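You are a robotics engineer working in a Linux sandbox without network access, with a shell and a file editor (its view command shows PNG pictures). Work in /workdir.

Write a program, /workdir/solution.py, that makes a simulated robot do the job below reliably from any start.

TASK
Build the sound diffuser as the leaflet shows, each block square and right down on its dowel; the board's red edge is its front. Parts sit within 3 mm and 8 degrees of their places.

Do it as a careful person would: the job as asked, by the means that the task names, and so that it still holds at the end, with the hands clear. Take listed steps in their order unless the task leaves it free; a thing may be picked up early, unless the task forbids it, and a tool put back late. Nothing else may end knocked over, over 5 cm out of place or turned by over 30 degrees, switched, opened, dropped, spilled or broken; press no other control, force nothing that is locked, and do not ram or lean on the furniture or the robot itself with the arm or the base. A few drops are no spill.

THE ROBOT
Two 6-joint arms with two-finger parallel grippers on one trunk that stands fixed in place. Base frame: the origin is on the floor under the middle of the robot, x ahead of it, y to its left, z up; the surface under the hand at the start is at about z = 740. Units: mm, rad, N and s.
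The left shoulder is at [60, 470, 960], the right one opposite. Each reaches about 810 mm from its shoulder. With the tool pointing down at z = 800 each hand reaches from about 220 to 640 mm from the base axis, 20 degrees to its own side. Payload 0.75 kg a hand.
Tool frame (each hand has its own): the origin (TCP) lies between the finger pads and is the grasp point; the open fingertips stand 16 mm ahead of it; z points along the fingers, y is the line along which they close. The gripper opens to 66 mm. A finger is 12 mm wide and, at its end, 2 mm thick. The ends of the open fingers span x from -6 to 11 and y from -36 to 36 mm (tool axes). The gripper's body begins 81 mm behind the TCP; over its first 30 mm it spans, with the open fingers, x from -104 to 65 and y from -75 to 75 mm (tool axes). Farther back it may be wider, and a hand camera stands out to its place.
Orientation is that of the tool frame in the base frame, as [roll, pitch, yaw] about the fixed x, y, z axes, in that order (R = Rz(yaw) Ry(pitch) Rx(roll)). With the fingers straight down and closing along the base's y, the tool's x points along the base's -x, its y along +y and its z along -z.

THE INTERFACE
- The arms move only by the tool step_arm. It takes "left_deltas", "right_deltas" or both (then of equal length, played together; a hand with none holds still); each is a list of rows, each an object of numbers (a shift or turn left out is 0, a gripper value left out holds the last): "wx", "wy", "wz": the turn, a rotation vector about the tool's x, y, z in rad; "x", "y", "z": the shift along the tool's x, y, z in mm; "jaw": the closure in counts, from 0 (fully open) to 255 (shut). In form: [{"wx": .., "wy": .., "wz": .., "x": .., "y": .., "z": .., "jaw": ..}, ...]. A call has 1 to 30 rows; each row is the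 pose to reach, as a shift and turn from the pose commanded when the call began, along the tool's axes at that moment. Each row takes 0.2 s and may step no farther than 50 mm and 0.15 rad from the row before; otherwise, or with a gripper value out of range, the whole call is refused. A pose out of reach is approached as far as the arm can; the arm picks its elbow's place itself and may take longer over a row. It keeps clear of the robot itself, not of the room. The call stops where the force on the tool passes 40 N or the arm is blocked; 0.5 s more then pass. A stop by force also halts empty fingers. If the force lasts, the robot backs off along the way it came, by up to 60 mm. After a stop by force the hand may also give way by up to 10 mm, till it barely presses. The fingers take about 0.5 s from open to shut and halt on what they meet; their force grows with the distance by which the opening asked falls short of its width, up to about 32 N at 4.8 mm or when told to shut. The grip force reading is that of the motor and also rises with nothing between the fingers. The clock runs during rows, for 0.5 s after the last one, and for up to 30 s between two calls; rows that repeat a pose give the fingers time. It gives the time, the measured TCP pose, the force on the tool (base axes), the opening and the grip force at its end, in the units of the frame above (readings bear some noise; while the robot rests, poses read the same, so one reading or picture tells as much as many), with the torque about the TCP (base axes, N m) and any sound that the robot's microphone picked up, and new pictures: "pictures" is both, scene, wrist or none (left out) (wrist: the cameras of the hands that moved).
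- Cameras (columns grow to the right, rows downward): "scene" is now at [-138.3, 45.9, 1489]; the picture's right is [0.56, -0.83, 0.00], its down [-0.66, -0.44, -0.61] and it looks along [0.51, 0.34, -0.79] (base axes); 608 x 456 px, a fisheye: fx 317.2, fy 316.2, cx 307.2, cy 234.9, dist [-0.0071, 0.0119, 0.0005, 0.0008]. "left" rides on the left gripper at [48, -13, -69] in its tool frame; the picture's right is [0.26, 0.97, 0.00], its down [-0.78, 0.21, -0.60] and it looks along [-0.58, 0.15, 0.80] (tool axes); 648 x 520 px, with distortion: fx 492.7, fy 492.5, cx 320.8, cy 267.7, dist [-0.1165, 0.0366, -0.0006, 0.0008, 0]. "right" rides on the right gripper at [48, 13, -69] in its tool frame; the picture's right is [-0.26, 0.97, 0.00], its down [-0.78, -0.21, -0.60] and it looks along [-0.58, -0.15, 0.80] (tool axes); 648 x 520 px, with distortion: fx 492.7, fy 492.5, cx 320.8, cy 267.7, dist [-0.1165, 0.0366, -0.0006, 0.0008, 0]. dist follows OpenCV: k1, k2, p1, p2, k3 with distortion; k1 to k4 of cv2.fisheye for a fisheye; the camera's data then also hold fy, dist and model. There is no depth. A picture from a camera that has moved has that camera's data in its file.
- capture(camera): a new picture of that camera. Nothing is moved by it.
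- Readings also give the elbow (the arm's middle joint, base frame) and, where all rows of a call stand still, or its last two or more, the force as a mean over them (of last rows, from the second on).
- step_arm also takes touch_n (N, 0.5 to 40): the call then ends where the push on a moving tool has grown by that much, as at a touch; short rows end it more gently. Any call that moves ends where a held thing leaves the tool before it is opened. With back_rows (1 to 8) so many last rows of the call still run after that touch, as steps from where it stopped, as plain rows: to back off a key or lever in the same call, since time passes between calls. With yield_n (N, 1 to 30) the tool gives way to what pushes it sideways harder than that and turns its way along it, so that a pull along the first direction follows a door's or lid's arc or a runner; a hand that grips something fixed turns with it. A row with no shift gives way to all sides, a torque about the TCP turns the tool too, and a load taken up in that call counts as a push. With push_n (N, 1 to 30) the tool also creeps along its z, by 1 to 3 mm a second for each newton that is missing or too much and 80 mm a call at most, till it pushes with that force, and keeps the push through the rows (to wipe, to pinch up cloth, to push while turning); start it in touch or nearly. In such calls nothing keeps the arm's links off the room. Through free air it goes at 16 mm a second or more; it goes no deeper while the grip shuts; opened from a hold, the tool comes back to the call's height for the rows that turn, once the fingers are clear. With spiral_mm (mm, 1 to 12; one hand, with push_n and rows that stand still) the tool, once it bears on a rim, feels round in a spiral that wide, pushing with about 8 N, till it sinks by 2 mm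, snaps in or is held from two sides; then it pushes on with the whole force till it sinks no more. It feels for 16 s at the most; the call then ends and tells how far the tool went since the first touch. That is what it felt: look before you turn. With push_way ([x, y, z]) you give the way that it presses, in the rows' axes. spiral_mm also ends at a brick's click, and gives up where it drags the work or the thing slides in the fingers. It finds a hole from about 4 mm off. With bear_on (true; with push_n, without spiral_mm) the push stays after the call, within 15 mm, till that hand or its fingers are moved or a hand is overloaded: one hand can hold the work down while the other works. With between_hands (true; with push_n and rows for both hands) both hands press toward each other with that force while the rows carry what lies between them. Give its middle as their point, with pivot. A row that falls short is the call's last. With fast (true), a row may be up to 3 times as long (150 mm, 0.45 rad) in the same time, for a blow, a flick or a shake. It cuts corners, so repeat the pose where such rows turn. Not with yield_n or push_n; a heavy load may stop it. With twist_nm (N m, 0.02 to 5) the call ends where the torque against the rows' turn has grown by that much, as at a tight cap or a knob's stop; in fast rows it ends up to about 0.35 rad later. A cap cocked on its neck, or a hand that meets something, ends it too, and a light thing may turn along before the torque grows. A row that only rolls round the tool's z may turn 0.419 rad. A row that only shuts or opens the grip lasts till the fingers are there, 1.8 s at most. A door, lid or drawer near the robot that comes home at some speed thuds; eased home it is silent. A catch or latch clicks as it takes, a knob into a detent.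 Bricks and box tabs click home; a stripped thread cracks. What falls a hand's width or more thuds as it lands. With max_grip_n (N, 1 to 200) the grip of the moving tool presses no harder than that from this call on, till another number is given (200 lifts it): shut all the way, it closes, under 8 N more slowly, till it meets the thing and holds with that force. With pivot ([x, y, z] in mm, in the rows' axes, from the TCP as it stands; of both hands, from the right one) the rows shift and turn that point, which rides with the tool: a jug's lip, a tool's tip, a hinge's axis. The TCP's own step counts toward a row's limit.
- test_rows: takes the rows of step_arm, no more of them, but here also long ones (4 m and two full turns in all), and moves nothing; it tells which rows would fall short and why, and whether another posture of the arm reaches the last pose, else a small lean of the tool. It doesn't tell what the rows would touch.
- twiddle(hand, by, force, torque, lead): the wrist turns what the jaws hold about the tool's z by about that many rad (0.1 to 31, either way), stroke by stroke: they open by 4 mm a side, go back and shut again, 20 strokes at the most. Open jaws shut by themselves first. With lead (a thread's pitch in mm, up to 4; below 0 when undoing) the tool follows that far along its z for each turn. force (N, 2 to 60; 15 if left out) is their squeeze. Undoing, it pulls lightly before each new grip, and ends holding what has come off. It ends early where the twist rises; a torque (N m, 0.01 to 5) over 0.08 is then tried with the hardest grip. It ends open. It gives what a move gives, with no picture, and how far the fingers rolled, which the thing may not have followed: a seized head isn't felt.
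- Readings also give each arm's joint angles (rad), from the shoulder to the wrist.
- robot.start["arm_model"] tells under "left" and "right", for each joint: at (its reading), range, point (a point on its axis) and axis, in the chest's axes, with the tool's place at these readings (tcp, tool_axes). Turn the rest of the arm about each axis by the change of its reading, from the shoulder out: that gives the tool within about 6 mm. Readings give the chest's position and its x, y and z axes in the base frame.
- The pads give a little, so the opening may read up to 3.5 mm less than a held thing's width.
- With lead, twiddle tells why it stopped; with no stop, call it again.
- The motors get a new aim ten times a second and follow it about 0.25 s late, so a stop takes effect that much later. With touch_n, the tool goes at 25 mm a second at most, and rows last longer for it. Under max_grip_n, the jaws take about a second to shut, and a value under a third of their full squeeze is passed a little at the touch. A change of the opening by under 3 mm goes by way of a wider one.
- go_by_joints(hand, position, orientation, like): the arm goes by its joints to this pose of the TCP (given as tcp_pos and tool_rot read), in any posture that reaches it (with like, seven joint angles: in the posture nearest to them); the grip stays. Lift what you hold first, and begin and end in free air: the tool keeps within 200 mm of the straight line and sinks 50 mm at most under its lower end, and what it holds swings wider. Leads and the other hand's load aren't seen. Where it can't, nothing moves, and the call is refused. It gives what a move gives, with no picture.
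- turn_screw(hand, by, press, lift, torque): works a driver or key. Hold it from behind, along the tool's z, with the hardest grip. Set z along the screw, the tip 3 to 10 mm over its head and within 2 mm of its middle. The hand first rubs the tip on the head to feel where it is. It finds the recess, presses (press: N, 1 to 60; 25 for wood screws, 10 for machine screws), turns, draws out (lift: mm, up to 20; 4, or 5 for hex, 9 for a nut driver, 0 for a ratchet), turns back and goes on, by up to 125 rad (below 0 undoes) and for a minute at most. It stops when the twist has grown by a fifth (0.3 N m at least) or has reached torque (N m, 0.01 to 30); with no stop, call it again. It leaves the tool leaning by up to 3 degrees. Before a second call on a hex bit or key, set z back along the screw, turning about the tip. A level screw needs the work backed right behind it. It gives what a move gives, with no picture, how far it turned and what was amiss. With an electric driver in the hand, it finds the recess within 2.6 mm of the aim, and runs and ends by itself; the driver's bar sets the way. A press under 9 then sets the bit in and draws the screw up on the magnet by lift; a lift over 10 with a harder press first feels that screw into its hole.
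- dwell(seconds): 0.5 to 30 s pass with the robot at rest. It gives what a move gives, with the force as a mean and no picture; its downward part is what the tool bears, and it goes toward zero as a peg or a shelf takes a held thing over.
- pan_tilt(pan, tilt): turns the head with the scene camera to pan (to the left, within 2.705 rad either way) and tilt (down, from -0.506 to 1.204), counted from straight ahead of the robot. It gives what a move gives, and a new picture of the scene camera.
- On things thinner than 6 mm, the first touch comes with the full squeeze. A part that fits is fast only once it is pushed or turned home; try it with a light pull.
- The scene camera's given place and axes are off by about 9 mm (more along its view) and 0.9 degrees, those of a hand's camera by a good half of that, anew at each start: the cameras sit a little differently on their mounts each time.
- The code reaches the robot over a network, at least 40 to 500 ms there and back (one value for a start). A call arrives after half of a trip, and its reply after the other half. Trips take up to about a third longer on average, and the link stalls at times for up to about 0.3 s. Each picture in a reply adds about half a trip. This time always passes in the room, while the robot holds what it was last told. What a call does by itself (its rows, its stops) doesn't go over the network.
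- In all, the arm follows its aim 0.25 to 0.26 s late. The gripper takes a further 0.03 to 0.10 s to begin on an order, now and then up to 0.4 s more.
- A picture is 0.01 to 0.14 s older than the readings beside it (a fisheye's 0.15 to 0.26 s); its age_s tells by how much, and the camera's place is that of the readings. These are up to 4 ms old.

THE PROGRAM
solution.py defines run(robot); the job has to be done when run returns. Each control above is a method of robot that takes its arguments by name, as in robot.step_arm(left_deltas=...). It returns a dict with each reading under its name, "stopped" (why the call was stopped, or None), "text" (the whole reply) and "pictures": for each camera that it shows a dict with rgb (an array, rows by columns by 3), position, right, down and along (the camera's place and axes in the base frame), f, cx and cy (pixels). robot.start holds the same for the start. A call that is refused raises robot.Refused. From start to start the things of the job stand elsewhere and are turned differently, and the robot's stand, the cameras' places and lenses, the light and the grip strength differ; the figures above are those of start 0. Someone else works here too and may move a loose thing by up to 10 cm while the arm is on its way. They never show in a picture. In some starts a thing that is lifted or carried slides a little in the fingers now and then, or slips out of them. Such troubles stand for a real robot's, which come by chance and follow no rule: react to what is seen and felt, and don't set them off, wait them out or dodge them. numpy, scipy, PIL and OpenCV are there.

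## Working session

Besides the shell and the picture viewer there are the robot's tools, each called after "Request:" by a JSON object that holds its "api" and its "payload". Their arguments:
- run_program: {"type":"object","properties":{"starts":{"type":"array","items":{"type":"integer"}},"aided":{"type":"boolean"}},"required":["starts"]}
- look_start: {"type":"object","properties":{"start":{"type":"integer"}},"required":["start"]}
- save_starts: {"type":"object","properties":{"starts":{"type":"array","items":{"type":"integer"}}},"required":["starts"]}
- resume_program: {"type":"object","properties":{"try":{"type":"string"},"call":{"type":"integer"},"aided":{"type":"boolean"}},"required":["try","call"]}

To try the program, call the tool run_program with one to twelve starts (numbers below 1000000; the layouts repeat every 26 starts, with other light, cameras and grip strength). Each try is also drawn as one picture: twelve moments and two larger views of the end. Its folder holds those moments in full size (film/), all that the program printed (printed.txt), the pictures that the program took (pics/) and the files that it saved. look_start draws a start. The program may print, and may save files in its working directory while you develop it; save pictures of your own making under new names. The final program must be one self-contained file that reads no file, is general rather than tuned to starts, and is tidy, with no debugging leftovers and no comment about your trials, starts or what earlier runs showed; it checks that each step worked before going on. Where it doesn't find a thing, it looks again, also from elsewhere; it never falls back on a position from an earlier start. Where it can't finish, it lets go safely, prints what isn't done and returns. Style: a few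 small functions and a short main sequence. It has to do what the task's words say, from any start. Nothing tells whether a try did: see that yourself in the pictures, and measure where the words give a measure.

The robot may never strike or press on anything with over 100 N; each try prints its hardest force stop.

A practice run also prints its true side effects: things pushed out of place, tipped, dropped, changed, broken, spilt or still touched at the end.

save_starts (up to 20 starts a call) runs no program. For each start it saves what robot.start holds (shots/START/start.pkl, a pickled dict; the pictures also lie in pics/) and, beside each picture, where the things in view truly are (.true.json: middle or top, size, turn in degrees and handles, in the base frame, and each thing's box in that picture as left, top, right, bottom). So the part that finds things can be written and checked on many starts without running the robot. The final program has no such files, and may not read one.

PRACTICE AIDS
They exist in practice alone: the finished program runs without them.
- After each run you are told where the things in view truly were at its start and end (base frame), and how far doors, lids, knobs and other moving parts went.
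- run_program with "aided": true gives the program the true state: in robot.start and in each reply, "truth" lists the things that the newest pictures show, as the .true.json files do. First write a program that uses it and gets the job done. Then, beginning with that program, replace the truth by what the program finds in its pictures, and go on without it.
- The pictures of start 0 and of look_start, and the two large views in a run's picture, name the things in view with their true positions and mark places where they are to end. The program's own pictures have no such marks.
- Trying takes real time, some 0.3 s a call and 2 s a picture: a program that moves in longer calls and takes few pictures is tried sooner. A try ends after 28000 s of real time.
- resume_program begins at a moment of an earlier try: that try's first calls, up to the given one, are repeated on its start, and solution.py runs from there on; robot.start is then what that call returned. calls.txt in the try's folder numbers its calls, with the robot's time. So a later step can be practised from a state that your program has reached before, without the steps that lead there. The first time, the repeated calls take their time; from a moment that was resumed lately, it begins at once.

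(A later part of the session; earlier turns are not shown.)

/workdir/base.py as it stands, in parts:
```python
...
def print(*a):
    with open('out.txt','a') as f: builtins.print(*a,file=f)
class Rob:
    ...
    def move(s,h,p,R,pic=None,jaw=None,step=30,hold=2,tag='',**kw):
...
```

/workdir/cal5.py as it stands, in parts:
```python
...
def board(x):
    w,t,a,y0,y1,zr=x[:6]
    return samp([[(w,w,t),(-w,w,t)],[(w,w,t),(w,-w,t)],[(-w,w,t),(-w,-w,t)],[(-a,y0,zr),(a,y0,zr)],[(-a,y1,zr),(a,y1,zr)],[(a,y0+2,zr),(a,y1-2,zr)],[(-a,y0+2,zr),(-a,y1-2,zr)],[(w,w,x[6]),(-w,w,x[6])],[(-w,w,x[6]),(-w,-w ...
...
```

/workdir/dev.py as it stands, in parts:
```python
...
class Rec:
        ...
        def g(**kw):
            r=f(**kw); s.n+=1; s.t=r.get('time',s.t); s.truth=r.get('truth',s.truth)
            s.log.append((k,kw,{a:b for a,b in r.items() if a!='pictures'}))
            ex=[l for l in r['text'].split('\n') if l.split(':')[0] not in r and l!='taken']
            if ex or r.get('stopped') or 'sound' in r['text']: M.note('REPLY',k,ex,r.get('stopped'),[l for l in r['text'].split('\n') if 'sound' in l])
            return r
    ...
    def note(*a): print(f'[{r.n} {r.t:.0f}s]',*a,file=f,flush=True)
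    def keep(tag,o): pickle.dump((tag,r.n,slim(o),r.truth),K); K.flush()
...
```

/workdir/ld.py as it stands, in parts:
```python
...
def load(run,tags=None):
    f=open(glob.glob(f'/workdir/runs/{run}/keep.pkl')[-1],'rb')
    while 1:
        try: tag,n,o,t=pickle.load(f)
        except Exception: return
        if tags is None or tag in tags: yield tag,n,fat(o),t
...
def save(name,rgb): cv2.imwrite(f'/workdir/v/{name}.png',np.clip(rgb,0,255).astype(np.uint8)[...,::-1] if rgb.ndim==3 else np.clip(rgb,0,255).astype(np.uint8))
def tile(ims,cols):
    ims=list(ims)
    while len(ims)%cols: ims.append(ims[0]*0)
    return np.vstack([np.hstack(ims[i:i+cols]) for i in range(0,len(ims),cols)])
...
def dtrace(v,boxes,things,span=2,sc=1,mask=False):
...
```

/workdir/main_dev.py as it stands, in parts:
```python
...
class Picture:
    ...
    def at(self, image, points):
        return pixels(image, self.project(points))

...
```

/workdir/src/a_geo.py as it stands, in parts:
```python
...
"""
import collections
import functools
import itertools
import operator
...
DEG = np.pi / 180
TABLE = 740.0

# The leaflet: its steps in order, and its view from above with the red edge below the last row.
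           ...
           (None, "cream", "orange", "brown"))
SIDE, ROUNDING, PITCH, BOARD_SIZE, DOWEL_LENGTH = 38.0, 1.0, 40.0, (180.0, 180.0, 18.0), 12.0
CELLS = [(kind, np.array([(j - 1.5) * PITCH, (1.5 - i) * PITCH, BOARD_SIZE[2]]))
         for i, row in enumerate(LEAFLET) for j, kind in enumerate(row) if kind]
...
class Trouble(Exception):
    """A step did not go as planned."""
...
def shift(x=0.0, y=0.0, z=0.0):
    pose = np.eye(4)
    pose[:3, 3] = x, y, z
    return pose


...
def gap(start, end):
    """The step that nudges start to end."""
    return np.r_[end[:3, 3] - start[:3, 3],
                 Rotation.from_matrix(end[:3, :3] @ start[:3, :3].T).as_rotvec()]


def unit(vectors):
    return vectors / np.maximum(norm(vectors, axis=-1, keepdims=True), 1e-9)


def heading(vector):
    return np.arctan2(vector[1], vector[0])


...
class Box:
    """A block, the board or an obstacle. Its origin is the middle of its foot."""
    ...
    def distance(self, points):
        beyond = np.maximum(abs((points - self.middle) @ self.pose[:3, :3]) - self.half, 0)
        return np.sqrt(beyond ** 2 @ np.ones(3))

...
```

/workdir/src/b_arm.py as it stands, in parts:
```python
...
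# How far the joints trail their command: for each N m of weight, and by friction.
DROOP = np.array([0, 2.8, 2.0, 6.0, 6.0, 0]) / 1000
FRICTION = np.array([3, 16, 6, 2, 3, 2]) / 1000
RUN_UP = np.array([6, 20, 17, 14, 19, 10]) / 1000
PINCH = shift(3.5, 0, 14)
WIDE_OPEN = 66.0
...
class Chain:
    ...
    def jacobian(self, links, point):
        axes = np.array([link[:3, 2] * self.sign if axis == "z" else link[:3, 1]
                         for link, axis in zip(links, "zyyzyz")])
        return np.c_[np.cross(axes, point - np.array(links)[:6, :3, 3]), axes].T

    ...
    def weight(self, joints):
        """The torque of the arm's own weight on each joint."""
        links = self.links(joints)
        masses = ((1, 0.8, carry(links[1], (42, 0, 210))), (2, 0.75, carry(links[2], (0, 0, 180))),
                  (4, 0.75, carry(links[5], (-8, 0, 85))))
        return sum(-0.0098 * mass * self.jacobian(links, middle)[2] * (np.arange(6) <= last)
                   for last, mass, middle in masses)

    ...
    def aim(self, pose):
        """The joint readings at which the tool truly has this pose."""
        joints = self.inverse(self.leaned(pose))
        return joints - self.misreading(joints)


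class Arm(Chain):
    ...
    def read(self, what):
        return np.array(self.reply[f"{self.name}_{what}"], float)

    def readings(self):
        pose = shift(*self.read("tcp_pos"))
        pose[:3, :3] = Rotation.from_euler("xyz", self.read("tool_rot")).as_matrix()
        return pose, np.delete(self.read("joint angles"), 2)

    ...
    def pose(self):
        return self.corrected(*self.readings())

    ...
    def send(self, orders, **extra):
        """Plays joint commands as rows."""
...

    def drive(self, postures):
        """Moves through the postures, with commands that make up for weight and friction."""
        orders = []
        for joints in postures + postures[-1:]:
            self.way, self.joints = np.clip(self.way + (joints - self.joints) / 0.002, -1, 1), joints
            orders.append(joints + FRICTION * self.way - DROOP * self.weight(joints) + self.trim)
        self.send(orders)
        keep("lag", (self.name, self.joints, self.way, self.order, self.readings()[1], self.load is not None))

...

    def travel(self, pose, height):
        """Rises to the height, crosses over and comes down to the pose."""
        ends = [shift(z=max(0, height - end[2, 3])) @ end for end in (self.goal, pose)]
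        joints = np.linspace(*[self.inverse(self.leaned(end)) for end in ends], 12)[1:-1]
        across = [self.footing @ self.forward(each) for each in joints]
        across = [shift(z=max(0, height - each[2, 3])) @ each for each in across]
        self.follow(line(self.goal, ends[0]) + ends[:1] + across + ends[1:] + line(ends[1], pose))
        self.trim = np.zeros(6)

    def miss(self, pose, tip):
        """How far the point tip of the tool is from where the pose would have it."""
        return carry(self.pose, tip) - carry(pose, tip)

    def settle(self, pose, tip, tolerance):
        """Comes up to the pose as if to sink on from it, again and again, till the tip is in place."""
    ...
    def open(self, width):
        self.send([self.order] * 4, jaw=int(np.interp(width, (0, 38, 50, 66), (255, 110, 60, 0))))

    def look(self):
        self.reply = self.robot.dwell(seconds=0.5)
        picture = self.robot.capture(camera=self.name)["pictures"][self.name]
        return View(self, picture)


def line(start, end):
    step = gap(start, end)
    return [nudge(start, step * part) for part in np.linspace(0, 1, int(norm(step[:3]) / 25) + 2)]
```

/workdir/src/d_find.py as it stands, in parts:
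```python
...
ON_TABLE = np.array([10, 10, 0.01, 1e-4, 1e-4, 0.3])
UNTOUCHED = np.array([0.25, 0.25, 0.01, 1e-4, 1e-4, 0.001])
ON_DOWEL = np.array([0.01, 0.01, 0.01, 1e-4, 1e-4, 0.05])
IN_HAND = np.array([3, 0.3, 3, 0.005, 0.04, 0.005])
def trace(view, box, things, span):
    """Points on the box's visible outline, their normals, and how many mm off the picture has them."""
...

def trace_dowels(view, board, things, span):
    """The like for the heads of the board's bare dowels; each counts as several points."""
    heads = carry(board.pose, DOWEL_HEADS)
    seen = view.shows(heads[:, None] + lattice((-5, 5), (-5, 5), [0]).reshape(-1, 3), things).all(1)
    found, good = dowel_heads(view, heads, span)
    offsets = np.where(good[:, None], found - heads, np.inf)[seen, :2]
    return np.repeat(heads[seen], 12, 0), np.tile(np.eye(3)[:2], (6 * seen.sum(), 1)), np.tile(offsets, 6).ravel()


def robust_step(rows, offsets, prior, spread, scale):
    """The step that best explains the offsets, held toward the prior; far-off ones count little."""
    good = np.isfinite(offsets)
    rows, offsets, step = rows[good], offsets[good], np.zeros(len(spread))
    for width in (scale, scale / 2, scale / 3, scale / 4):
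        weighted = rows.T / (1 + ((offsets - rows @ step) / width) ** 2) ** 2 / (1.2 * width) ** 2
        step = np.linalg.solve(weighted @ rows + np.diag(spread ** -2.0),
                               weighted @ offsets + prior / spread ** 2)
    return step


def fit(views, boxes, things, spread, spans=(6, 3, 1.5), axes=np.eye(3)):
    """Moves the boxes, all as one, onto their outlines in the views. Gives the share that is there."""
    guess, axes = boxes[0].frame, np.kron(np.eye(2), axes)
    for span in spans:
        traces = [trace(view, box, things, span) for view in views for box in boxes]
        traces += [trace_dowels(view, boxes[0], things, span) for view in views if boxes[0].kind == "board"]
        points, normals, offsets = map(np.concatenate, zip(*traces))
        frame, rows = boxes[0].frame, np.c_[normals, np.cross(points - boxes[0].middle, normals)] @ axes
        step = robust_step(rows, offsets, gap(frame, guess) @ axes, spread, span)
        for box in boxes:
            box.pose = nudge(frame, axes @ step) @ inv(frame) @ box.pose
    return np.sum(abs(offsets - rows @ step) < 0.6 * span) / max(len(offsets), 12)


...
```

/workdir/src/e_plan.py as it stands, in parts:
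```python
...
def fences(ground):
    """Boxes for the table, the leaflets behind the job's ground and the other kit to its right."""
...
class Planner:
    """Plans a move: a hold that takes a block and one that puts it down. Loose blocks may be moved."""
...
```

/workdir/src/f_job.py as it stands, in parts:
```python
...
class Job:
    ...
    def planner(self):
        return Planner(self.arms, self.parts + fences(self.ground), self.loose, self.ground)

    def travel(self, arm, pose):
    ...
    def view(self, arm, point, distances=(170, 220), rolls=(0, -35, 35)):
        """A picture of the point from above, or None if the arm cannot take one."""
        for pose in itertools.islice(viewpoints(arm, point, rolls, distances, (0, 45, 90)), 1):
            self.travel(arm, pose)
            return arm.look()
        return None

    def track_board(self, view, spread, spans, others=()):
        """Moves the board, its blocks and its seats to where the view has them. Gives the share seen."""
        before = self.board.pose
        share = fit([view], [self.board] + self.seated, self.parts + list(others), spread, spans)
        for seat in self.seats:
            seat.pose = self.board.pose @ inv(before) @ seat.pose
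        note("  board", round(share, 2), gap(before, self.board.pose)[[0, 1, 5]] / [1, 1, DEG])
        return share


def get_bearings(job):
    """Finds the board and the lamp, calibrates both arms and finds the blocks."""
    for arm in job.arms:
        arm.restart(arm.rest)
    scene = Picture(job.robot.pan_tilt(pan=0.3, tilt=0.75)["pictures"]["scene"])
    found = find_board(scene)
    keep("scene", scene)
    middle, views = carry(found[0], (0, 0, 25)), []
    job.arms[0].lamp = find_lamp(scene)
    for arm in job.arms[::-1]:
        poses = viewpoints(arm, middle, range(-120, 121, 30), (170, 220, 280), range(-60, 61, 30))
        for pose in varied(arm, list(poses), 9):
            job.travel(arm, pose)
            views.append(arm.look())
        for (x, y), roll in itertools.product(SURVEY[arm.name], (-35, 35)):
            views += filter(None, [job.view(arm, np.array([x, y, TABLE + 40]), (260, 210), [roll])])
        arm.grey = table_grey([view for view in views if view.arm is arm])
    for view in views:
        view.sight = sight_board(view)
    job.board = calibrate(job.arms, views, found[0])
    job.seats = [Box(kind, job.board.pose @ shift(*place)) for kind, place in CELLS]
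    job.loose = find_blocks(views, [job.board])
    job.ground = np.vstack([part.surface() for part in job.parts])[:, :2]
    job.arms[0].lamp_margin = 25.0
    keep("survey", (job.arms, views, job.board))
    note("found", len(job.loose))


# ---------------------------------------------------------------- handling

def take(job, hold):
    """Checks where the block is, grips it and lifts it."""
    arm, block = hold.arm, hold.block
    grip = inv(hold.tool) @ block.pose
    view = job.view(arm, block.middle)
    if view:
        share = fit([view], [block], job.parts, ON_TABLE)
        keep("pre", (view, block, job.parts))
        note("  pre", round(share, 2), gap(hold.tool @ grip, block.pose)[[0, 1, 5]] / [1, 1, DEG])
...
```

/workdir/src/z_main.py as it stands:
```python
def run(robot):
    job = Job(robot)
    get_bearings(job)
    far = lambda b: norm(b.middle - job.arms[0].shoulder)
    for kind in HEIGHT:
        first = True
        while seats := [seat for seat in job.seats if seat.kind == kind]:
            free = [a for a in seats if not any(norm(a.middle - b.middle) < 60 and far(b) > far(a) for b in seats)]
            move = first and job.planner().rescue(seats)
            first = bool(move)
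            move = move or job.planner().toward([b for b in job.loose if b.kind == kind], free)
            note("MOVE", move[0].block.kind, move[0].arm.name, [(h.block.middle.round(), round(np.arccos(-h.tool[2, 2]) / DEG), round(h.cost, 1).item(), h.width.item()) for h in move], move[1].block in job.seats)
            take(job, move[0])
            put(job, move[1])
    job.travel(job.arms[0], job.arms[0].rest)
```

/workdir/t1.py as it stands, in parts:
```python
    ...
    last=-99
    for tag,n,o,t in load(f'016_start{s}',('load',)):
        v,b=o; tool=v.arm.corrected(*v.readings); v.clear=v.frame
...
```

```bash
cd /workdir
python3 - <<'EOF'
s=open('src/a_geo.py').read()
s+='''class Dowel(Box):
    """The bare dowel of a seat. It has the colour of the cream blocks."""

    def __init__(self, seat):
        super().__init__("cream", seat.pose, (2 * DOWEL_RADIUS, 2 * DOWEL_RADIUS, DOWEL_LENGTH))

    def outline(self, eye):
        angles = heading(self.middle - eye) + np.r_[-90, -90, 90, 90, -80:81:20] * DEG
        outward = np.c_[np.cos(angles), np.sin(angles), 0 * angles]
        heights = np.r_[4, 8, 4, 8, [DOWEL_LENGTH - ROUNDING] * 9]
        cores = self.pose[:3, 3] + (DOWEL_RADIUS - ROUNDING) * outward + np.outer(heights, UP)
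        ways = np.vstack([[UP] * 4, np.cross(outward[4:], UP)])
        normals = unit(np.cross(ways, cores - eye))
        normals *= np.sign((normals * outward).sum(1, keepdims=True))
        return cores + ROUNDING * normals, ways, normals


'''
s=s.replace('''SIDE, ROUNDING, PITCH, BOARD_SIZE, DOWEL_LENGTH = 38.0, 1.0, 40.0, (180.0, 180.0, 18.0), 12.0
''','''SIDE, ROUNDING, PITCH = 38.0, 1.0, 40.0
BOARD_SIZE, DOWEL_LENGTH, DOWEL_RADIUS = (180.0, 180.0, 18.0), 12.0, 4.0
''').replace("TABLE = 740.0\n","UP = np.array([0.0, 0.0, 1.0])\nTABLE = 740.0\n").replace("import collections\n","import collections\nimport copy\n")
open('src/a_geo.py','w').write(s)

s=open('src/d_find.py').read()
a=s.index('def trace_dowels('); b=s.index('def robust_step(')
s=s[:a]+s[b:]
s=s.replace('''        traces += [trace_dowels(view, boxes[0], things, span) for view in views if boxes[0].kind == "board"]
''','')
s=s.replace("UNTOUCHED = np.array([0.25, 0.25, 0.01, 1e-4, 1e-4, 0.001])","CLOSE_BY = np.array([2, 2, 0.5, 1e-4, 1e-4, 0.02])")
open('src/d_find.py','w').write(s)

s=open('src/b_arm.py').read()
s=s.replace("[0, 2.8, 2.0, 6.0, 6.0, 0]","[0, 3.5, 1.0, 10.0, 4.0, 0]").replace("[3, 16, 6, 2, 3, 2]","[2.5, 18.5, 5.5, 2, 3.5, 2.5]")
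a=s.index('    def drive(self'); b=s.index('    def travel(self')
s=s[:a]+'''    def drive(self, postures, press=0.0):
        """Moves through the postures, making up for weight and friction, and presses down with so many N."""
        orders, links = [], self.links(postures[-1])
        pressing = -press * self.jacobian(links, (links[-1] @ PINCH)[:3, 3])[2] / 1000
        for joints in postures + postures[-1:]:
            self.way, self.joints = np.clip(self.way + (joints - self.joints) / 0.002, -1, 1), joints
            orders.append(joints + FRICTION * self.way + DROOP * (pressing - self.weight(joints)) + self.trim)
        self.send(orders)

    def follow(self, poses, press=0.0):
        self.goal = poses[-1]
        self.drive([self.aim(pose) for pose in poses], press)

'''+s[b:]
open('src/b_arm.py','w').write(s)

s=open('src/f_job.py').read()
a=s.index('    def track_board('); b=s.index('def get_bearings(')
s=s[:a]+'''    def track_board(self, view, spread, spans, others=()):
        """Moves the board, its blocks and its seats to where the view has them. Gives the share seen."""
        before, boxes = self.board.pose, [self.board] + self.seated + [Dowel(seat) for seat in self.seats]
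        share = fit([view], boxes, boxes + self.loose + list(others), spread, spans)
        for seat in self.seats:
            seat.pose = self.board.pose @ inv(before) @ seat.pose
        note("  board", round(share, 2), gap(before, self.board.pose)[[0, 1, 2, 5]] / [1, 1, 1, DEG], round(self.board.pose[2, 3], 1))
        return share


'''+s[b:]
s=s.replace('''        return Planner(self.arms, self.parts + fences(self.ground), self.loose, self.ground)
''','''        things = self.parts + [Dowel(seat) for seat in self.seats] + fences(self.ground)
        return Planner(self.arms, things, self.loose, self.ground)
''')
a=s.index('def take(')
s=s[:a]+'''def take(job, hold, grip):
    """Checks where the block is, grips it and lifts it."""
    arm, block = hold.arm, hold.block
    reach = inv(block.pose) @ hold.tool
    view = job.view(arm, block.middle)
    if view:
        share = fit([view], [block], job.parts, ON_TABLE)
        keep("pre", (view, block, job.parts))
        note("  pre", round(share, 2), gap(hold.tool @ inv(reach), block.pose)[[0, 1, 5]] / [1, 1, DEG])
        if share < 0.5:
            raise Trouble(f"a {block.kind} block is not where it was")
    arm.open(hold.width)
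    job.travel(arm, shift(z=hold.rise + 6) @ block.pose @ reach)
    view, seen = arm.look(), Box(block.kind, block.pose)
    share = fit([view], [seen], [part for part in job.parts if part is not block], CLOSE_BY)
    keep("hover", (view, seen, job.parts))
    note("  hover", round(share, 2), gap(block.pose, seen.pose)[[0, 1, 2, 5]] / [1, 1, 1, DEG], arm.miss(arm.goal, PINCH[:3, 3]))
    tool = seen.pose @ reach
    arm.settle(shift(z=hold.rise) @ tool, PINCH[:3, 3], 1.2)
    arm.follow(line(arm.goal, tool))
    note("  down", arm.miss(tool, PINCH[:3, 3]))
    if norm(arm.miss(tool, PINCH[:3, 3])) > 7:
        raise Trouble("the fingers met something")
    arm.open(0)
    if not SIDE - 4 < arm.read("width") < SIDE + 9:
        raise Trouble(f"the fingers missed a {block.kind} block")
    job.loose.remove(block)
    arm.load = Box(block.kind, grip)
    arm.follow(line(tool, shift(z=hold.rise) @ tool))
    check_load(arm)


def check_load(arm):
    """Looks how the block sits in the fingers. Gives the picture and the block as it hangs."""
    view, tool = arm.look(), arm.pose
    if view.width < SIDE - 6:
        raise Trouble(f"a {arm.load.kind} block slipped out")
    block, unmasked = Box(arm.load.kind, tool @ arm.load.pose), copy.copy(view)
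    unmasked.clear = view.frame
    share = fit([unmasked], [block], [], IN_HAND, (6, 3, 1.5, 1), tool[:3, :3])
    keep("load", (view, block))
    note("  load", round(share, 2), view.width, (gap(arm.load.pose, inv(tool) @ block.pose) / np.repeat([1, DEG], 3))[::2])
    if share < 0.5:
        raise Trouble(f"a {arm.load.kind} block sits askew in the fingers")
    arm.load.pose = inv(tool) @ block.pose
    return view, block


def lower(arm, tool, rise, slack):
    """Sinks the load to its place, swaying where it catches, and presses. Tells whether it is down."""
    foot, sways = arm.load.pose[:3, 3], [3.0, 2.5, 2.0, 1.2]
    for height in np.linspace(rise, 0, int(rise / 7) + 2)[1:]:
        arm.follow([shift(z=height) @ tool], PRESS if height == 0 else 0)
        note("  lower", round(height), arm.miss(arm.goal, foot), arm.read("ft_force"))
        while (reached := arm.miss(tool, foot)[2]) > (height + 4 if height else slack):
            if not sways:
                return False
            circle = sways.pop() * np.exp(1j * np.arange(0, 451, 45) * DEG)
            arm.follow([shift(at.real, at.imag, reached - 1) @ tool for at in np.r_[0, circle, 0]], PRESS)
            note("  sway", arm.miss(tool, foot), arm.read("ft_force"))
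    return True


def put(job, hold):
    """Sets the load down in the hold's place, on the table or on its dowel, and lets go."""
    arm, place, on_board = hold.arm, hold.block, hold.block in job.seats
    job.travel(arm, shift(z=hold.rise + 6) @ place.pose @ inv(arm.load.pose))
    for _ in range(4):
        view, block = check_load(arm)
        if on_board:
            job.track_board(view, CLOSE_BY * [1, 1, 0.2, 1, 1, 0.3], (5, 3, 1.5, 1), [block])
            keep("over", (view, job.parts + [block], job.seats))
        tool = place.pose @ inv(arm.load.pose)
        arm.settle(shift(z=hold.rise - 6) @ tool, arm.load.pose[:3, 3], 0.6 if on_board else 2.5)
        if lower(arm, tool, hold.rise - 6, 1.8 if on_board else 5):
            break
        arm.follow(line(arm.goal, shift(z=hold.rise + 6) @ tool))
    else:
        raise Trouble(f"a {place.kind} block does not go down")
    arm.open(min(hold.width, 50))
    arm.load = None
    arm.follow(line(tool, shift(z=hold.rise) @ tool))
    if not on_board:
        job.loose.append(place)
        return
    job.seats.remove(place)
    job.seated.append(place)
    view = job.view(arm, job.board.middle, (260, 210))
    job.track_board(view, ON_TABLE, (6, 3, 1.5))
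    share = fit([view], [place], job.parts, ON_DOWEL, (3, 1.5))
    keep("after", (view, job.parts, job.seats))
    note("  seated", round(share, 2), round(gap(job.board.pose, place.pose)[5] / DEG, 1))


'''
s=s.replace("# ---------------------------------------------------------------- handling\n","# ---------------------------------------------------------------- handling\n\nPRESS = 5.0\n\n")
s=s.replace('''            self.travel(arm, pose)
            return arm.look()''','''            self.travel(arm, pose)
            if not arm.load and arm.read("width") < WIDE_OPEN - 2:
                arm.open(WIDE_OPEN)
            return arm.look()''')
open('src/f_job.py','w').write(s)
s=open('src/z_main.py').read()
s=s.replace("take(job, move[0])","take(job, move[0], inv(move[1].tool) @ move[1].block.pose)")
open('src/z_main.py','w').write(s)
EOF
grep -n "kind in HEIGHT" src/e_plan.py; ./mk.sh; cat > t3.py <<'EOF'
from ld import *
ims=[]
for s in (5,10):
    for tag,n,o,t in load(f'016_start{s}',('over','after')):
        v=o[0]; B=o[1][0]; p0=B.pose; on=[p for p in o[1][1:] if abs(p.pose[2,3]-758)<1]
        D=[Dowel(Box(k,B.pose@shift(*p))) for k,p in CELLS]; D=[d for d in D if all(b.distance(d.middle)>1 for b in on)]
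        sh=fit([v],[B]+on+D,o[1]+D,CLOSE_BY*[1,1,.2,1,1,.3],(5,3,1.5,1)); 
        O=np.concatenate([trace(v,d,o[1]+D,1.5)[2] for d in D]); g=np.isfinite(O)
        print(s,n,tag,round(sh,2),(gap(p0,B.pose)/np.repeat([1,DEG],3))[[0,1,2,5]],len(O),g.sum(),np.percentile(O[g],[16,50,84]) if g.any() else '')
        if s==10 and n in (171,254,301,316): ims.append(dtrace(v,[B]+on+D,o[1]+D,1.5,.8))
save('a',tile(ims,2))
EOF
python3 t3.py
```

```text
45:    rise = max([thing.top - foot[2] for thing in things if thing.kind in HEIGHT and thing.distance(foot) < 31]
5 170 over 1.0 [ 0.1   0.24 -0.16 -0.03] 38 38 [-0.14 -0.06 -0.  ]
5 178 over 1.0 [-0.41 -1.43 -0.17 -0.17] 36 36 [-0.42 -0.02  0.29]
5 190 after 0.95 [ 0.01  0.17  0.13 -0.04] 179 179 [-0.55 -0.33 -0.17]
5 211 over 0.82 [-0.93  0.13 -0.12 -0.15] 60 60 [-0.3  -0.01  0.23]
5 219 over 0.92 [-2.48  0.2  -0.06 -0.1 ] 71 69 [-0.31  0.03  0.28]
5 227 over 0.87 [-0.51  0.09 -0.11 -0.09] 65 65 [-0.3   0.03  0.27]
5 241 after 0.92 [ 0.02  0.16  0.14 -0.01] 163 163 [-0.61 -0.35 -0.21]
5 260 over 0.98 [-0.08  0.68 -0.01 -0.1 ] 15 15 [-0.13  0.07  0.1 ]
5 275 after 0.9 [ 0.04  0.17  0.15 -0.01] 156 156 [-0.66 -0.35 -0.2 ]
10 171 over 0.99 [ 0.08  0.12 -0.07 -0.03] 64 64 [-0.11 -0.02  0.09]
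10 186 after 0.89 [-0.02  0.18 -0.04 -0.02] 182 182 [-0.46 -0.29 -0.15]
10 205 over 1.0 [ 0.15  0.12 -0.13 -0.01] 60 60 [-0.15 -0.05  0.11]
10 219 after 0.89 [-0.02  0.18 -0.06  0.04] 169 169 [-0.55 -0.34 -0.15]
10 240 over 1.0 [-0.1   0.17 -0.06 -0.01] 25 25 [-0.12  0.02  0.05]
10 254 after 0.9 [-0.01  0.16 -0.08  0.04] 156 156 [-0.63 -0.34 -0.15]
10 301 over 1.0 [ 0.18 -0.3   0.    0.07] 14 14 [-0.3  -0.16 -0.06]
10 309 over 1.0 [-2.88  0.04  0.02 -0.51] 13 13 [-0.34 -0.06  0.06]
10 316 over 1.0 [-2.72  0.07  0.02 -0.42] 14 14 [-0.27 -0.09  0.02]
10 323 over 1.0 [-2.88 -0.    0.01 -0.36] 14 14 [-0.23 -0.11  0.01]
```

View /workdir/v/a.png

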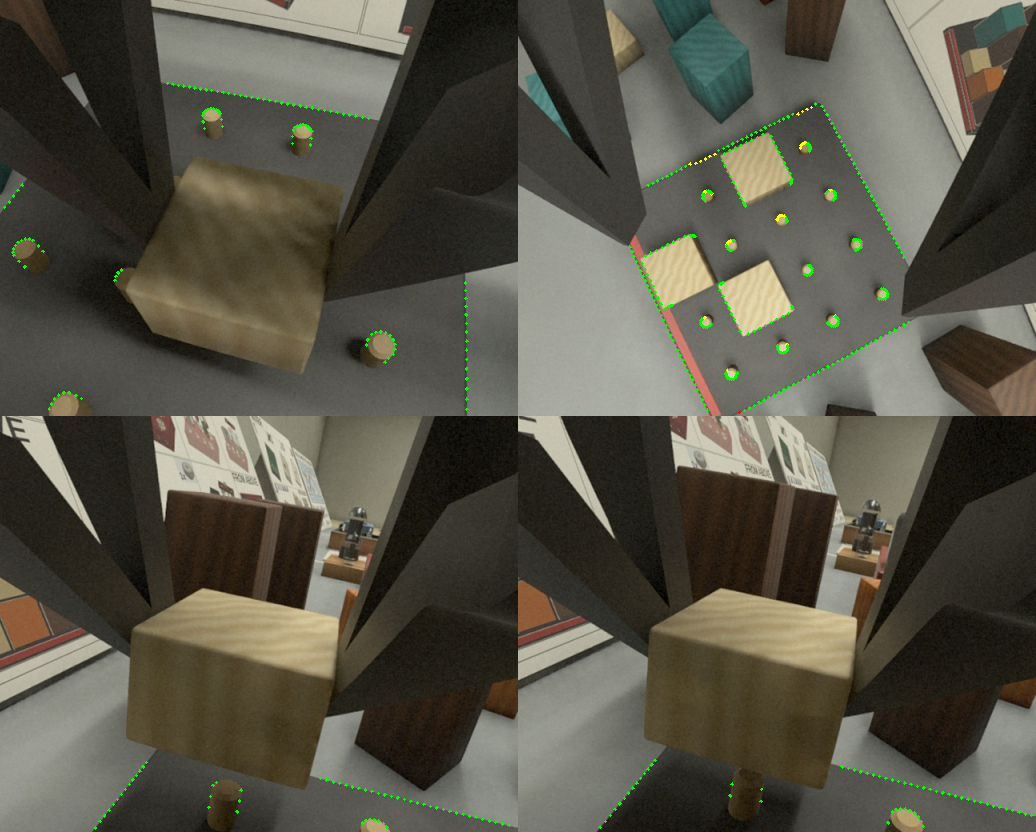

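Request:
{"api": "run_program", "payload": {"starts": [3,5,10,12], "aided": true}}

```text
start 3: the program ran to its end; ended at 1165 s after 497 calls; force stops 0; side effects: none; picture: runs/017_start3/film.png
truly, at the start (base frame, mm): dowelled board middle [512.0, 137.0, 755.0], turned -90.0 degrees; short cream block middle [358.0, 242.0, 752.0], turned -98.0 degrees; short cream block middle [302.0, 47.0, 752.0], turned -102.0 degrees; short cream block middle [354.0, -75.0, 752.0], turned -70.0 degrees; short cream block middle [287.0, 316.0, 752.0], turned -119.0 degrees; teal block middle [364.0, 157.0, 777.0], turned -80.0 degrees; teal block middle [305.0, 108.0, 777.0], turned -92.0 degrees; orange block middle [548.0, 0.0, 765.0], turned -78.0 degrees; teal block middle [548.0, 350.0, 777.0], turned -95.0 degrees; teal block middle [419.0, 264.0, 777.0], turned -80.0 degrees; tall brown block middle [477.0, -4.0, 790.0], turned -68.0 degrees; orange block middle [429.0, -124.0, 765.0], turned -57.0 degrees; orange block middle [492.0, 293.0, 765.0], turned 176.0 degrees; tall brown block middle [640.0, 177.0, 790.0], turned -84.0 degrees; tall brown block middle [614.0, -9.0, 790.0], turned -69.0 degrees; tall brown block middle [607.0, -88.0, 790.0], turned -91.0 degrees
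truly, at the end (base frame, mm): dowelled board middle [506.0, 138.0, 755.0], turned -91.0 degrees; short cream block middle [565.0, 77.0, 770.0], turned -90.0 degrees; short cream block middle [486.0, 118.0, 770.0], turned 0.0 degrees; short cream block middle [446.0, 158.0, 770.0], turned -1.0 degrees; short cream block middle [527.0, 197.0, 770.0], turned -91.0 degrees; teal block middle [320.0, 219.0, 777.0], turned -77.0 degrees; teal block middle [565.0, 117.0, 795.0], turned -91.0 degrees; orange block middle [525.0, 78.0, 783.0], turned -91.0 degrees; teal block middle [485.0, 78.0, 795.0], turned -91.0 degrees; teal block middle [419.0, 264.0, 777.0], turned -80.0 degrees; tall brown block middle [477.0, -4.0, 790.0], turned -68.0 degrees; orange block middle [566.0, 157.0, 783.0], turned -1.0 degrees; orange block middle [446.0, 118.0, 783.0], turned 0.0 degrees; tall brown block middle [640.0, 177.0, 790.0], turned -84.0 degrees; tall brown block middle [614.0, -9.0, 790.0], turned -69.0 degrees; tall brown block middle [607.0, -88.0, 790.0], turned -91.0 degrees
CRASH  take
    raise Trouble(f"a {block.kind} block is not where it was")
main_dev.Trouble: a teal block is not where it was

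start 5: the program ran to its end; ended at 1665 s after 803 calls; force stops 0; side effects: none; picture: runs/017_start5/film.png
truly, at the start (base frame, mm): dowelled board middle [384.0, 172.0, 755.0], turned -6.0 degrees; short cream block middle [363.0, 317.0, 752.0], turned -116.0 degrees; short cream block middle [300.0, 34.0, 752.0], turned -89.0 degrees; short cream block middle [330.0, -49.0, 752.0], turned -90.0 degrees; short cream block middle [396.0, 397.0, 752.0], turned -96.0 degrees; teal block middle [433.0, 324.0, 777.0], turned -91.0 degrees; teal block middle [387.0, 33.0, 777.0], turned -96.0 degrees; orange block middle [398.0, -29.0, 765.0], turned -82.0 degrees; teal block middle [483.0, 387.0, 777.0], turned -96.0 degrees; teal block middle [614.0, 289.0, 777.0], turned -111.0 degrees; tall brown block middle [569.0, 110.0, 790.0], turned -131.0 degrees; orange block middle [515.0, -26.0, 765.0], turned -85.0 degrees; orange block middle [545.0, 351.0, 765.0], turned -86.0 degrees; tall brown block middle [540.0, 260.0, 790.0], turned -66.0 degrees; tall brown block middle [573.0, 36.0, 790.0], turned -112.0 degrees; tall brown block middle [609.0, -130.0, 790.0], turned 142.0 degrees
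truly, at the end (base frame, mm): dowelled board middle [379.0, 175.0, 755.0], turned -7.0 degrees; short cream block middle [445.0, 227.0, 770.0], turned -97.0 degrees; short cream block middle [396.0, 153.0, 770.0], turned -6.0 degrees; short cream block middle [352.0, 117.0, 770.0], turned -96.0 degrees; short cream block middle [321.0, 201.0, 770.0], turned -97.0 degrees; teal block middle [436.0, 148.0, 795.0], turned -96.0 degrees; teal block middle [405.0, 232.0, 795.0], turned -6.0 degrees; orange block middle [366.0, 237.0, 783.0], turned -7.0 degrees; teal block middle [317.0, 162.0, 795.0], turned 174.0 degrees; teal block middle [361.0, 197.0, 795.0], turned 83.0 degrees; tall brown block middle [326.0, 241.0, 808.0], turned -96.0 degrees; orange block middle [392.0, 113.0, 783.0], turned -6.0 degrees; orange block middle [441.0, 188.0, 783.0], turned -7.0 degrees; tall brown block middle [431.0, 108.0, 808.0], turned -97.0 degrees; tall brown block middle [401.0, 192.0, 808.0], turned -97.0 degrees; tall brown block middle [356.0, 157.0, 808.0], turned 173.0 degrees

start 10: the program ran to its end; ended at 1866 s after 897 calls; force stops 0; side effects: none; picture: runs/017_start10/film.png
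truly, at the start (base frame, mm): dowelled board middle [526.0, 124.0, 755.0], turned -87.0 degrees; short cream block middle [386.0, 266.0, 752.0], turned -93.0 degrees; short cream block middle [373.0, 19.0, 752.0], turned 50.0 degrees; short cream block middle [401.0, -91.0, 752.0], turned 54.0 degrees; short cream block middle [473.0, 335.0, 752.0], turned -73.0 degrees; teal block middle [443.0, 275.0, 777.0], turned -93.0 degrees; teal block middle [454.0, -19.0, 777.0], turned -111.0 degrees; orange block middle [470.0, -116.0, 765.0], turned -102.0 degrees; teal block middle [541.0, 337.0, 777.0], turned -84.0 degrees; teal block middle [543.0, 262.0, 777.0], turned 20.0 degrees; tall brown block middle [527.0, -24.0, 790.0], turned -124.0 degrees; orange block middle [551.0, -119.0, 765.0], turned -65.0 degrees; orange block middle [623.0, 347.0, 765.0], turned -79.0 degrees; tall brown block middle [632.0, 280.0, 790.0], turned -124.0 degrees; tall brown block middle [627.0, -7.0, 790.0], turned -86.0 degrees; tall brown block middle [617.0, -85.0, 790.0], turned -85.0 degrees
truly, at the end (base frame, mm): dowelled board middle [523.0, 127.0, 755.0], turned -86.0 degrees; short cream block middle [538.0, 188.0, 770.0], turned -86.0 degrees; short cream block middle [504.0, 105.0, 770.0], turned 95.0 degrees; short cream block middle [461.0, 142.0, 770.0], turned 94.0 degrees; short cream block middle [587.0, 71.0, 770.0], turned 94.0 degrees; teal block middle [541.0, 148.0, 795.0], turned -86.0 degrees; teal block middle [507.0, 65.0, 795.0], turned -85.0 degrees; orange block middle [581.0, 151.0, 783.0], turned 4.0 degrees; teal block middle [498.0, 185.0, 795.0], turned -86.0 degrees; teal block middle [584.0, 111.0, 795.0], turned 4.0 degrees; tall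 brown block middle [578.0, 191.0, 808.0], turned -86.0 degrees; orange block middle [547.0, 68.0, 783.0], turned 4.0 degrees; orange block middle [465.0, 102.0, 783.0], turned -85.0 degrees; tall brown block middle [467.0, 62.0, 808.0], turned -85.0 degrees; tall brown block middle [501.0, 145.0, 808.0], turned -86.0 degrees; tall brown block middle [544.0, 108.0, 808.0], turned -85.0 degrees

start 12: the program ran to its end; ended at 680 s after 258 calls; force stops 0; side effects: none; picture: runs/017_start12/film.png
truly, at the start (base frame, mm): dowelled board middle [543.0, 118.0, 755.0], turned -88.0 degrees; short cream block middle [338.0, 204.0, 752.0], turned -30.0 degrees; short cream block middle [391.0, 79.0, 752.0], turned 104.0 degrees; short cream block middle [366.0, -52.0, 752.0], turned -121.0 degrees; short cream block middle [441.0, 332.0, 752.0], turned -69.0 degrees; teal block middle [406.0, 178.0, 777.0], turned -68.0 degrees; teal block middle [462.0, -29.0, 777.0], turned -92.0 degrees; orange block middle [480.0, -122.0, 765.0], turned -76.0 degrees; teal block middle [527.0, 337.0, 777.0], turned -85.0 degrees; teal block middle [445.0, 263.0, 777.0], turned -71.0 degrees; tall brown block middle [548.0, -26.0, 790.0], turned -67.0 degrees; orange block middle [546.0, -102.0, 765.0], turned -89.0 degrees; orange block middle [621.0, 380.0, 765.0], turned -89.0 degrees; tall brown block middle [610.0, 288.0, 790.0], turned -76.0 degrees; tall brown block middle [636.0, -16.0, 790.0], turned -60.0 degrees; tall brown block middle [608.0, -97.0, 790.0], turned -82.0 degrees
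truly, at the end (base frame, mm): dowelled board middle [542.0, 118.0, 755.0], turned -88.0 degrees; short cream block middle [482.0, 135.0, 770.0], turned 2.0 degrees; short cream block middle [560.0, 178.0, 770.0], turned -178.0 degrees; short cream block middle [523.0, 97.0, 770.0], turned -87.0 degrees; short cream block middle [441.0, 332.0, 752.0], turned -69.0 degrees; teal block middle [406.0, 178.0, 777.0], turned -68.0 degrees; teal block middle [462.0, -29.0, 777.0], turned -92.0 degrees; orange block middle [480.0, -122.0, 765.0], turned -76.0 degrees; teal block middle [527.0, 337.0, 777.0], turned -85.0 degrees; teal block middle [445.0, 263.0, 777.0], turned -71.0 degrees; tall brown block middle [548.0, -26.0, 790.0], turned -67.0 degrees; orange block middle [546.0, -102.0, 765.0], turned -89.0 degrees; orange block middle [621.0, 380.0, 765.0], turned -89.0 degrees; tall brown block middle [610.0, 288.0, 790.0], turned -76.0 degrees; tall brown block middle [636.0, -16.0, 790.0], turned -60.0 degrees; tall brown block middle [608.0, -97.0, 790.0], turned -82.0 degrees
CRASH  for h in move], move[1].block in job.seats)
                 ~~~~^^^
TypeError: 'NoneType' object is not subscriptable
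```

```bash
cd /workdir; cat > rep.py <<'EOF'
import sys,re,glob,numpy as np
def nums(l): return [float(x) for x in re.findall(r'-?\d+\.?\d*(?:e-?\d+)?',l)]
def rep(d,full=False):
    txt=open(d+'/out.txt').read(); moves=txt.split('MOVE')[1:]; out=[]
    for m in moves:
        L=m.split('\n'); h=L[0].split(); tl=re.findall(r'\), (-?\d+), ([\d.]+), ',L[0]); ins='True' in L[0]
        g=lambda k:[nums(l.split(k)[1]) for l in L if k in l]
        s=(h[0][0].upper() if ins else h[0][0]+h[1][0])+(tl[-1][0] if tl else '?'); f=[]
        for k,lim in (('  pre',.7),('  hover',.7),('  load',.85),('  board',.75),('  seated',.7)):
            v=[x[0] for x in g(k)]
            if v and min(v)<lim: f.append(f'{k.strip()}{min(v)}')
        for x in g('  pre'):
            if np.hypot(*x[1:3])>2.5: f.append(f'moved{np.hypot(*x[1:3]):.0f}')
        for x in g('  down'):
            if np.linalg.norm(x[:3])>3.5: f.append(f'down{x[:3]}')
        for i,x in enumerate(g('  load')):
            if np.abs(x[2:5]).max()>(2.5 if i==0 else 1): f.append(f'slide{i}{np.round(x[2:5]).astype(int)}')
            if x[1]>38: f.append(f'w{x[1]}')
        if g('  sway'): f.append('sway'+','.join(f'{x[2]:.0f}' for x in g('  sway')))
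        if len(g('  settle'))>8: f.append(f"settle{len(g('  settle'))}")
        for x in g('  board'):
            if np.hypot(*x[1:3])>2.5: f.append(f'bmove{np.hypot(*x[1:3]):.0f}')
        for x in g('  seated'):
            if abs(x[1])>2: f.append(f'yaw{x[1]}')
        f+=[l[:150] for l in L if 'REPLY' in l or 'TROUBLE' in l]
        n=re.findall(r'\[(\d+) \d+s\]',m)
        out.append(s+(f'(@{n[0]} '+' '.join(f)+')' if f else ''))
    print(d[5:],*[l[:150] for l in txt.split('MOVE')[0].split('\n') if 'REPLY' in l or 'TROUBLE' in l or ('found' in l and 'found 15' not in l)],' '.join(out),txt.strip().split('\n')[-1])
for a in sys.argv[1:]:
    for d in sorted(glob.glob(f'runs/{a}*')): rep(d)
EOF
python3 rep.py 017
```

```text
017_start10 C0 C6(@187 slide2[1 3 0] sway4,3,3,3) C24(@230 slide1[2 3 2]) cl6(@266 slide1[-1  5 -2]) C36(@292 sway1) O0(@329 sway5) or6(@362 hover0.62 load0.71) O12(@388 sway2) or6(@426 down[0.73, 1.48, 3.9] slide0[2 3 0]) O18(@452 sway11,6) T18(@491 sway5) T24(@528 sway2) T12 T6 B18(@646 load0.81 seated0.67) br18(@687 slide1[2 3 0]) B18(@713 load0.79 board0.0 sway3,1) br30 B24(@785 load0.83 sway1) br54 B12(@855 load0.78) [897 1866s] real 1226 cpu 93
017_start12 C0(@156 sway11,1) C6 C0(@226 sway3) "m? [258 679s] real 453 cpu 64
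017_start3 C0(@146 sway6) C0(@180 sway4) C12 C18(@248 sway1) O30(@281 pre0.63 down[0.18, -0.76, 5.31] sway3) O30(@320 down[-1.27, -0.2, 3.39] sway1) tl12 O18(@382 sway3) T6 T18(@456 sway2,1 bmove3) T6(@497 pre0.0) [497 1164s] real 781 cpu 68
017_start5 C0 C0 C6 tl12 C30 O6 O12 or18(@377 slide0[2 3 0]) O12(@404 sway5) T0(@441 sway3) T0(@480 load0.83) T0 T30 B0(@602 load0.62) B12 B30(@690 sway21) br18 B0(@759 sway8) [803 1665s] real 1076 cpu 75
```

View /workdir/runs/017_start10/film.png

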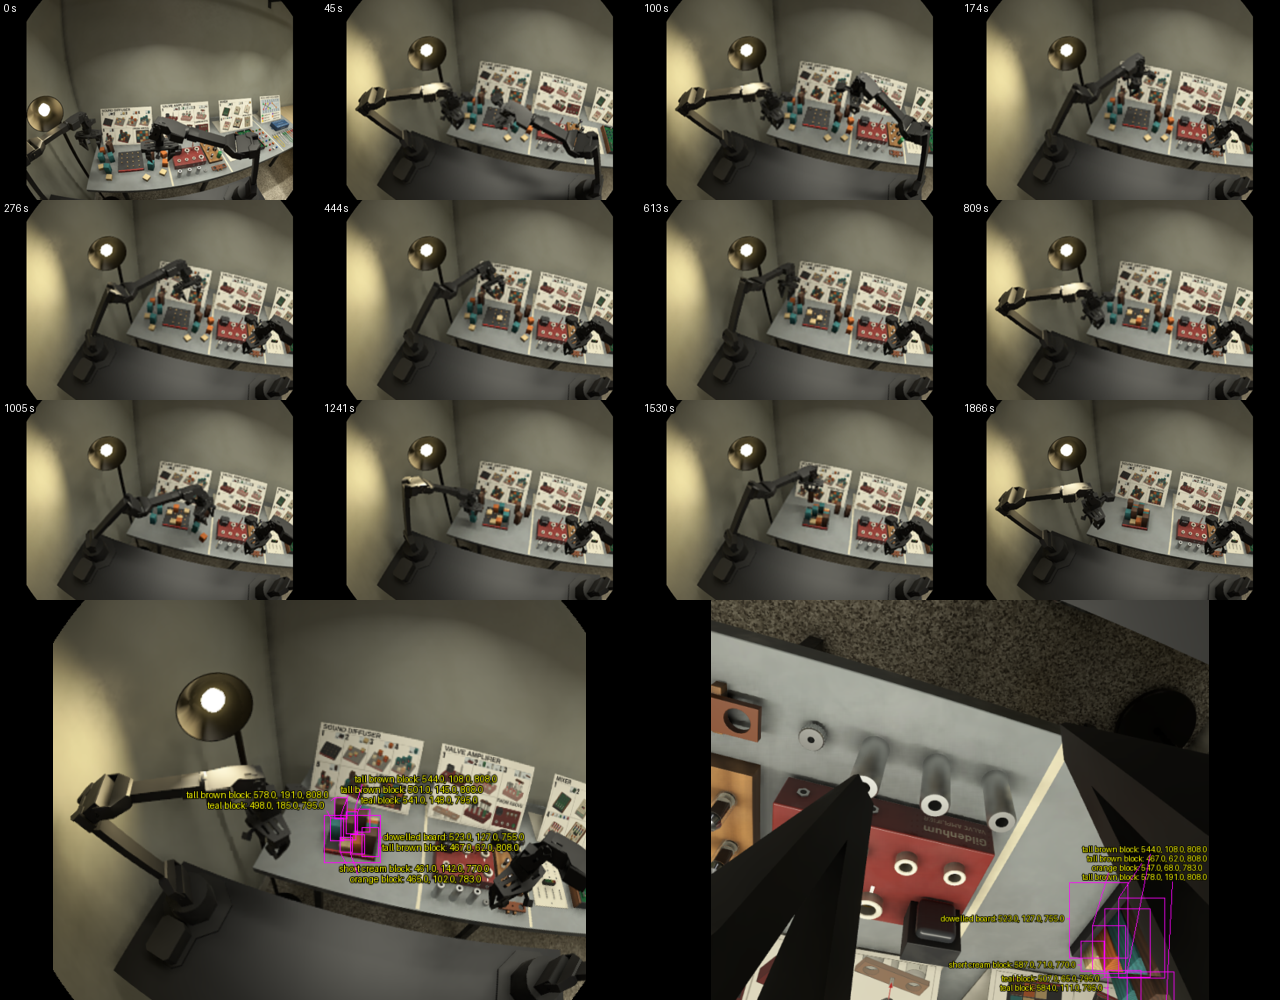

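```bash
cd /workdir && cat > seg.sh <<'EOF'
#!/bin/bash
# seg.sh run from to [exclude regex]
awk -v a=$2 -v b=$3 '{n=substr($1,2)+0} n>=a&&n<=b' runs/$1/out.txt | grep -vE "${4:-candidate}" | sed -E 's/ +/ /g; s/ [0-9]+s\]//; s/\[ ?//g' | cut -c1-170
EOF
chmod +x seg.sh; ./seg.sh 017_start10 203 228 settle;  ./seg.sh 017_start10 734 752 settle; ./seg.sh 017_start5 712 726; ./seg.sh 017_start3 281 296 | tail -8; cat > t3.py <<'EOF'
from ld import *
ims=[]
for s,tag,a,b in ((10,'hover',362,380),(10,'load',362,378),(5,'load',602,640),(10,'load',730,745),(10,'after',680,690)):
    for _,n,o,t in load(f'017_start{s}',(tag,)):
        if a<=n<=b:
            v=o[0]
            if tag=='load': v.clear=v.frame
            ims.append(dtrace(v,[o[1]],[],1.5,.7) if tag!='after' else dtrace(v,[p for p in o[1] if p.pose[2,3]>750],o[1],1.5,.7))
save('a',tile(ims,3))
EOF
python3 t3.py
```

```text
206 lower 12 0.14 0.05 0.72] 1.4 -2. 2.3]
207 lower 6 -0.08 0.07 -0.37] 1.1 0. 2.5]
208 lower 0 0.05 0. 3.23] -0.7 1. 12.2]
209 sway 0.67 -0.12 3.53] -1.3 -0.8 5.5]
210 sway 0.64 -0.28 3.43] -5.5 3.3 4.2]
211 sway 0.94 -0.21 3.45] -6.3 5. 5.2]
212 sway 1.08 -0.17 3.44] -6.1 4.8 5.2]
215 load 0.99 37.1 0.52 2.85 0.25]
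215 board 0.83 0.27 0.36 -0.02 0.25] 739.9
217 lower 12 -0.37 -0.41 0.63] 0.8 -1.6 2.3]
218 lower 6 -0.16 -0.64 0.53] 1.1 -1.3 2.6]
219 lower 0 -0.93 -0.09 0.44] -0.7 0.6 9.1]
226 board 0.98 -0.28 -0.49 0. 0.36] 739.9
226 seated 1.0 -0.6
226 MOVE cream left (array(403., -88., 752.]), 24, 2.6, 60.0), (array(463., 144., 770.]), 24, 6.0, 52.0)] True
734 lower 67 -0.4 -0.16 0.71] 2.2 -0.7 2.2]
735 lower 61 -0.09 -0.89 0.08] 1.3 -0.1 1.8]
736 lower 54 0.17 -0.85 0.73] 1.9 -1.1 1.6]
737 lower 47 -1.02 0.07 -0.35] -0.6 0.3 0.9]
738 lower 40 -0.05 -0.7 0.9 ] 2.2 -1.9 1.9]
739 lower 34 -0.33 -0.57 0.76] 2.3 -1. 1.7]
740 lower 27 -0.42 0.24 -0.18] 2.1 -1.3 0.7]
741 lower 20 0.18 -0.34 0.84] 1.5 -2. 1.8]
742 lower 13 0.44 -0.59 0.91] 0.9 -1.8 1.8]
743 lower 7 1.45 -0.3 3.54] 0.7 -0.6 6.2]
744 lower 0 3.79 -0.64 9.76] 1. -0.2 12.8]
745 sway -1.29 1.31 3.49] -3.2 1.6 -3.1]
746 sway -1.17 1.46 0.65] -4.1 3. 3. ]
712 lower 61 -0.27 -0.83 0.43] 1.1 -1.1 2.7]
713 lower 54 -0.19 -1.08 0.74] 0.6 -1.4 2.4]
714 lower 47 0.09 -1.5 0.65] 0.4 -0.6 1.9]
715 lower 41 0.1 -1.74 0.14] 1.4 -0.4 2.4]
716 lower 34 0.82 -1.46 -0.06] 1.3 -2. 2.3]
717 lower 27 0.29 -1.26 1.04] 0.7 0.2 1.8]
718 lower 20 2.25 -2.04 4.89] -0.7 0.3 8.7]
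719 sway -0.19 0.19 20.88] 0.2 -0.2 -1.2]
720 lower 14 0.66 -0.81 0.53] 0.6 -0.6 2.2]
721 lower 7 1.57 -0.28 3.05] -0.9 0.6 7.1]
722 lower 0 2.8 -0.25 0.81] 2.5 -1.6 1.6]
281 pre 0.63 0.12 0.01 -0.67]
286 hover 1.0 0.18 0.23 0.32 0.1 ] -0.29 -0.69 5.04]
287 settle -1.3 -0.33 1.74] -0.29 0.16 0. ]
288 settle 1.54 1.6 -1.27] 0.44 0.06 -0.19]
289 settle 0.72 -0.42 2.2 ] -0.16 -0.23 0.24]
290 down 0.18 -0.76 5.31]
294 load 0.98 36.8 1.93 2.34 0.48]
```

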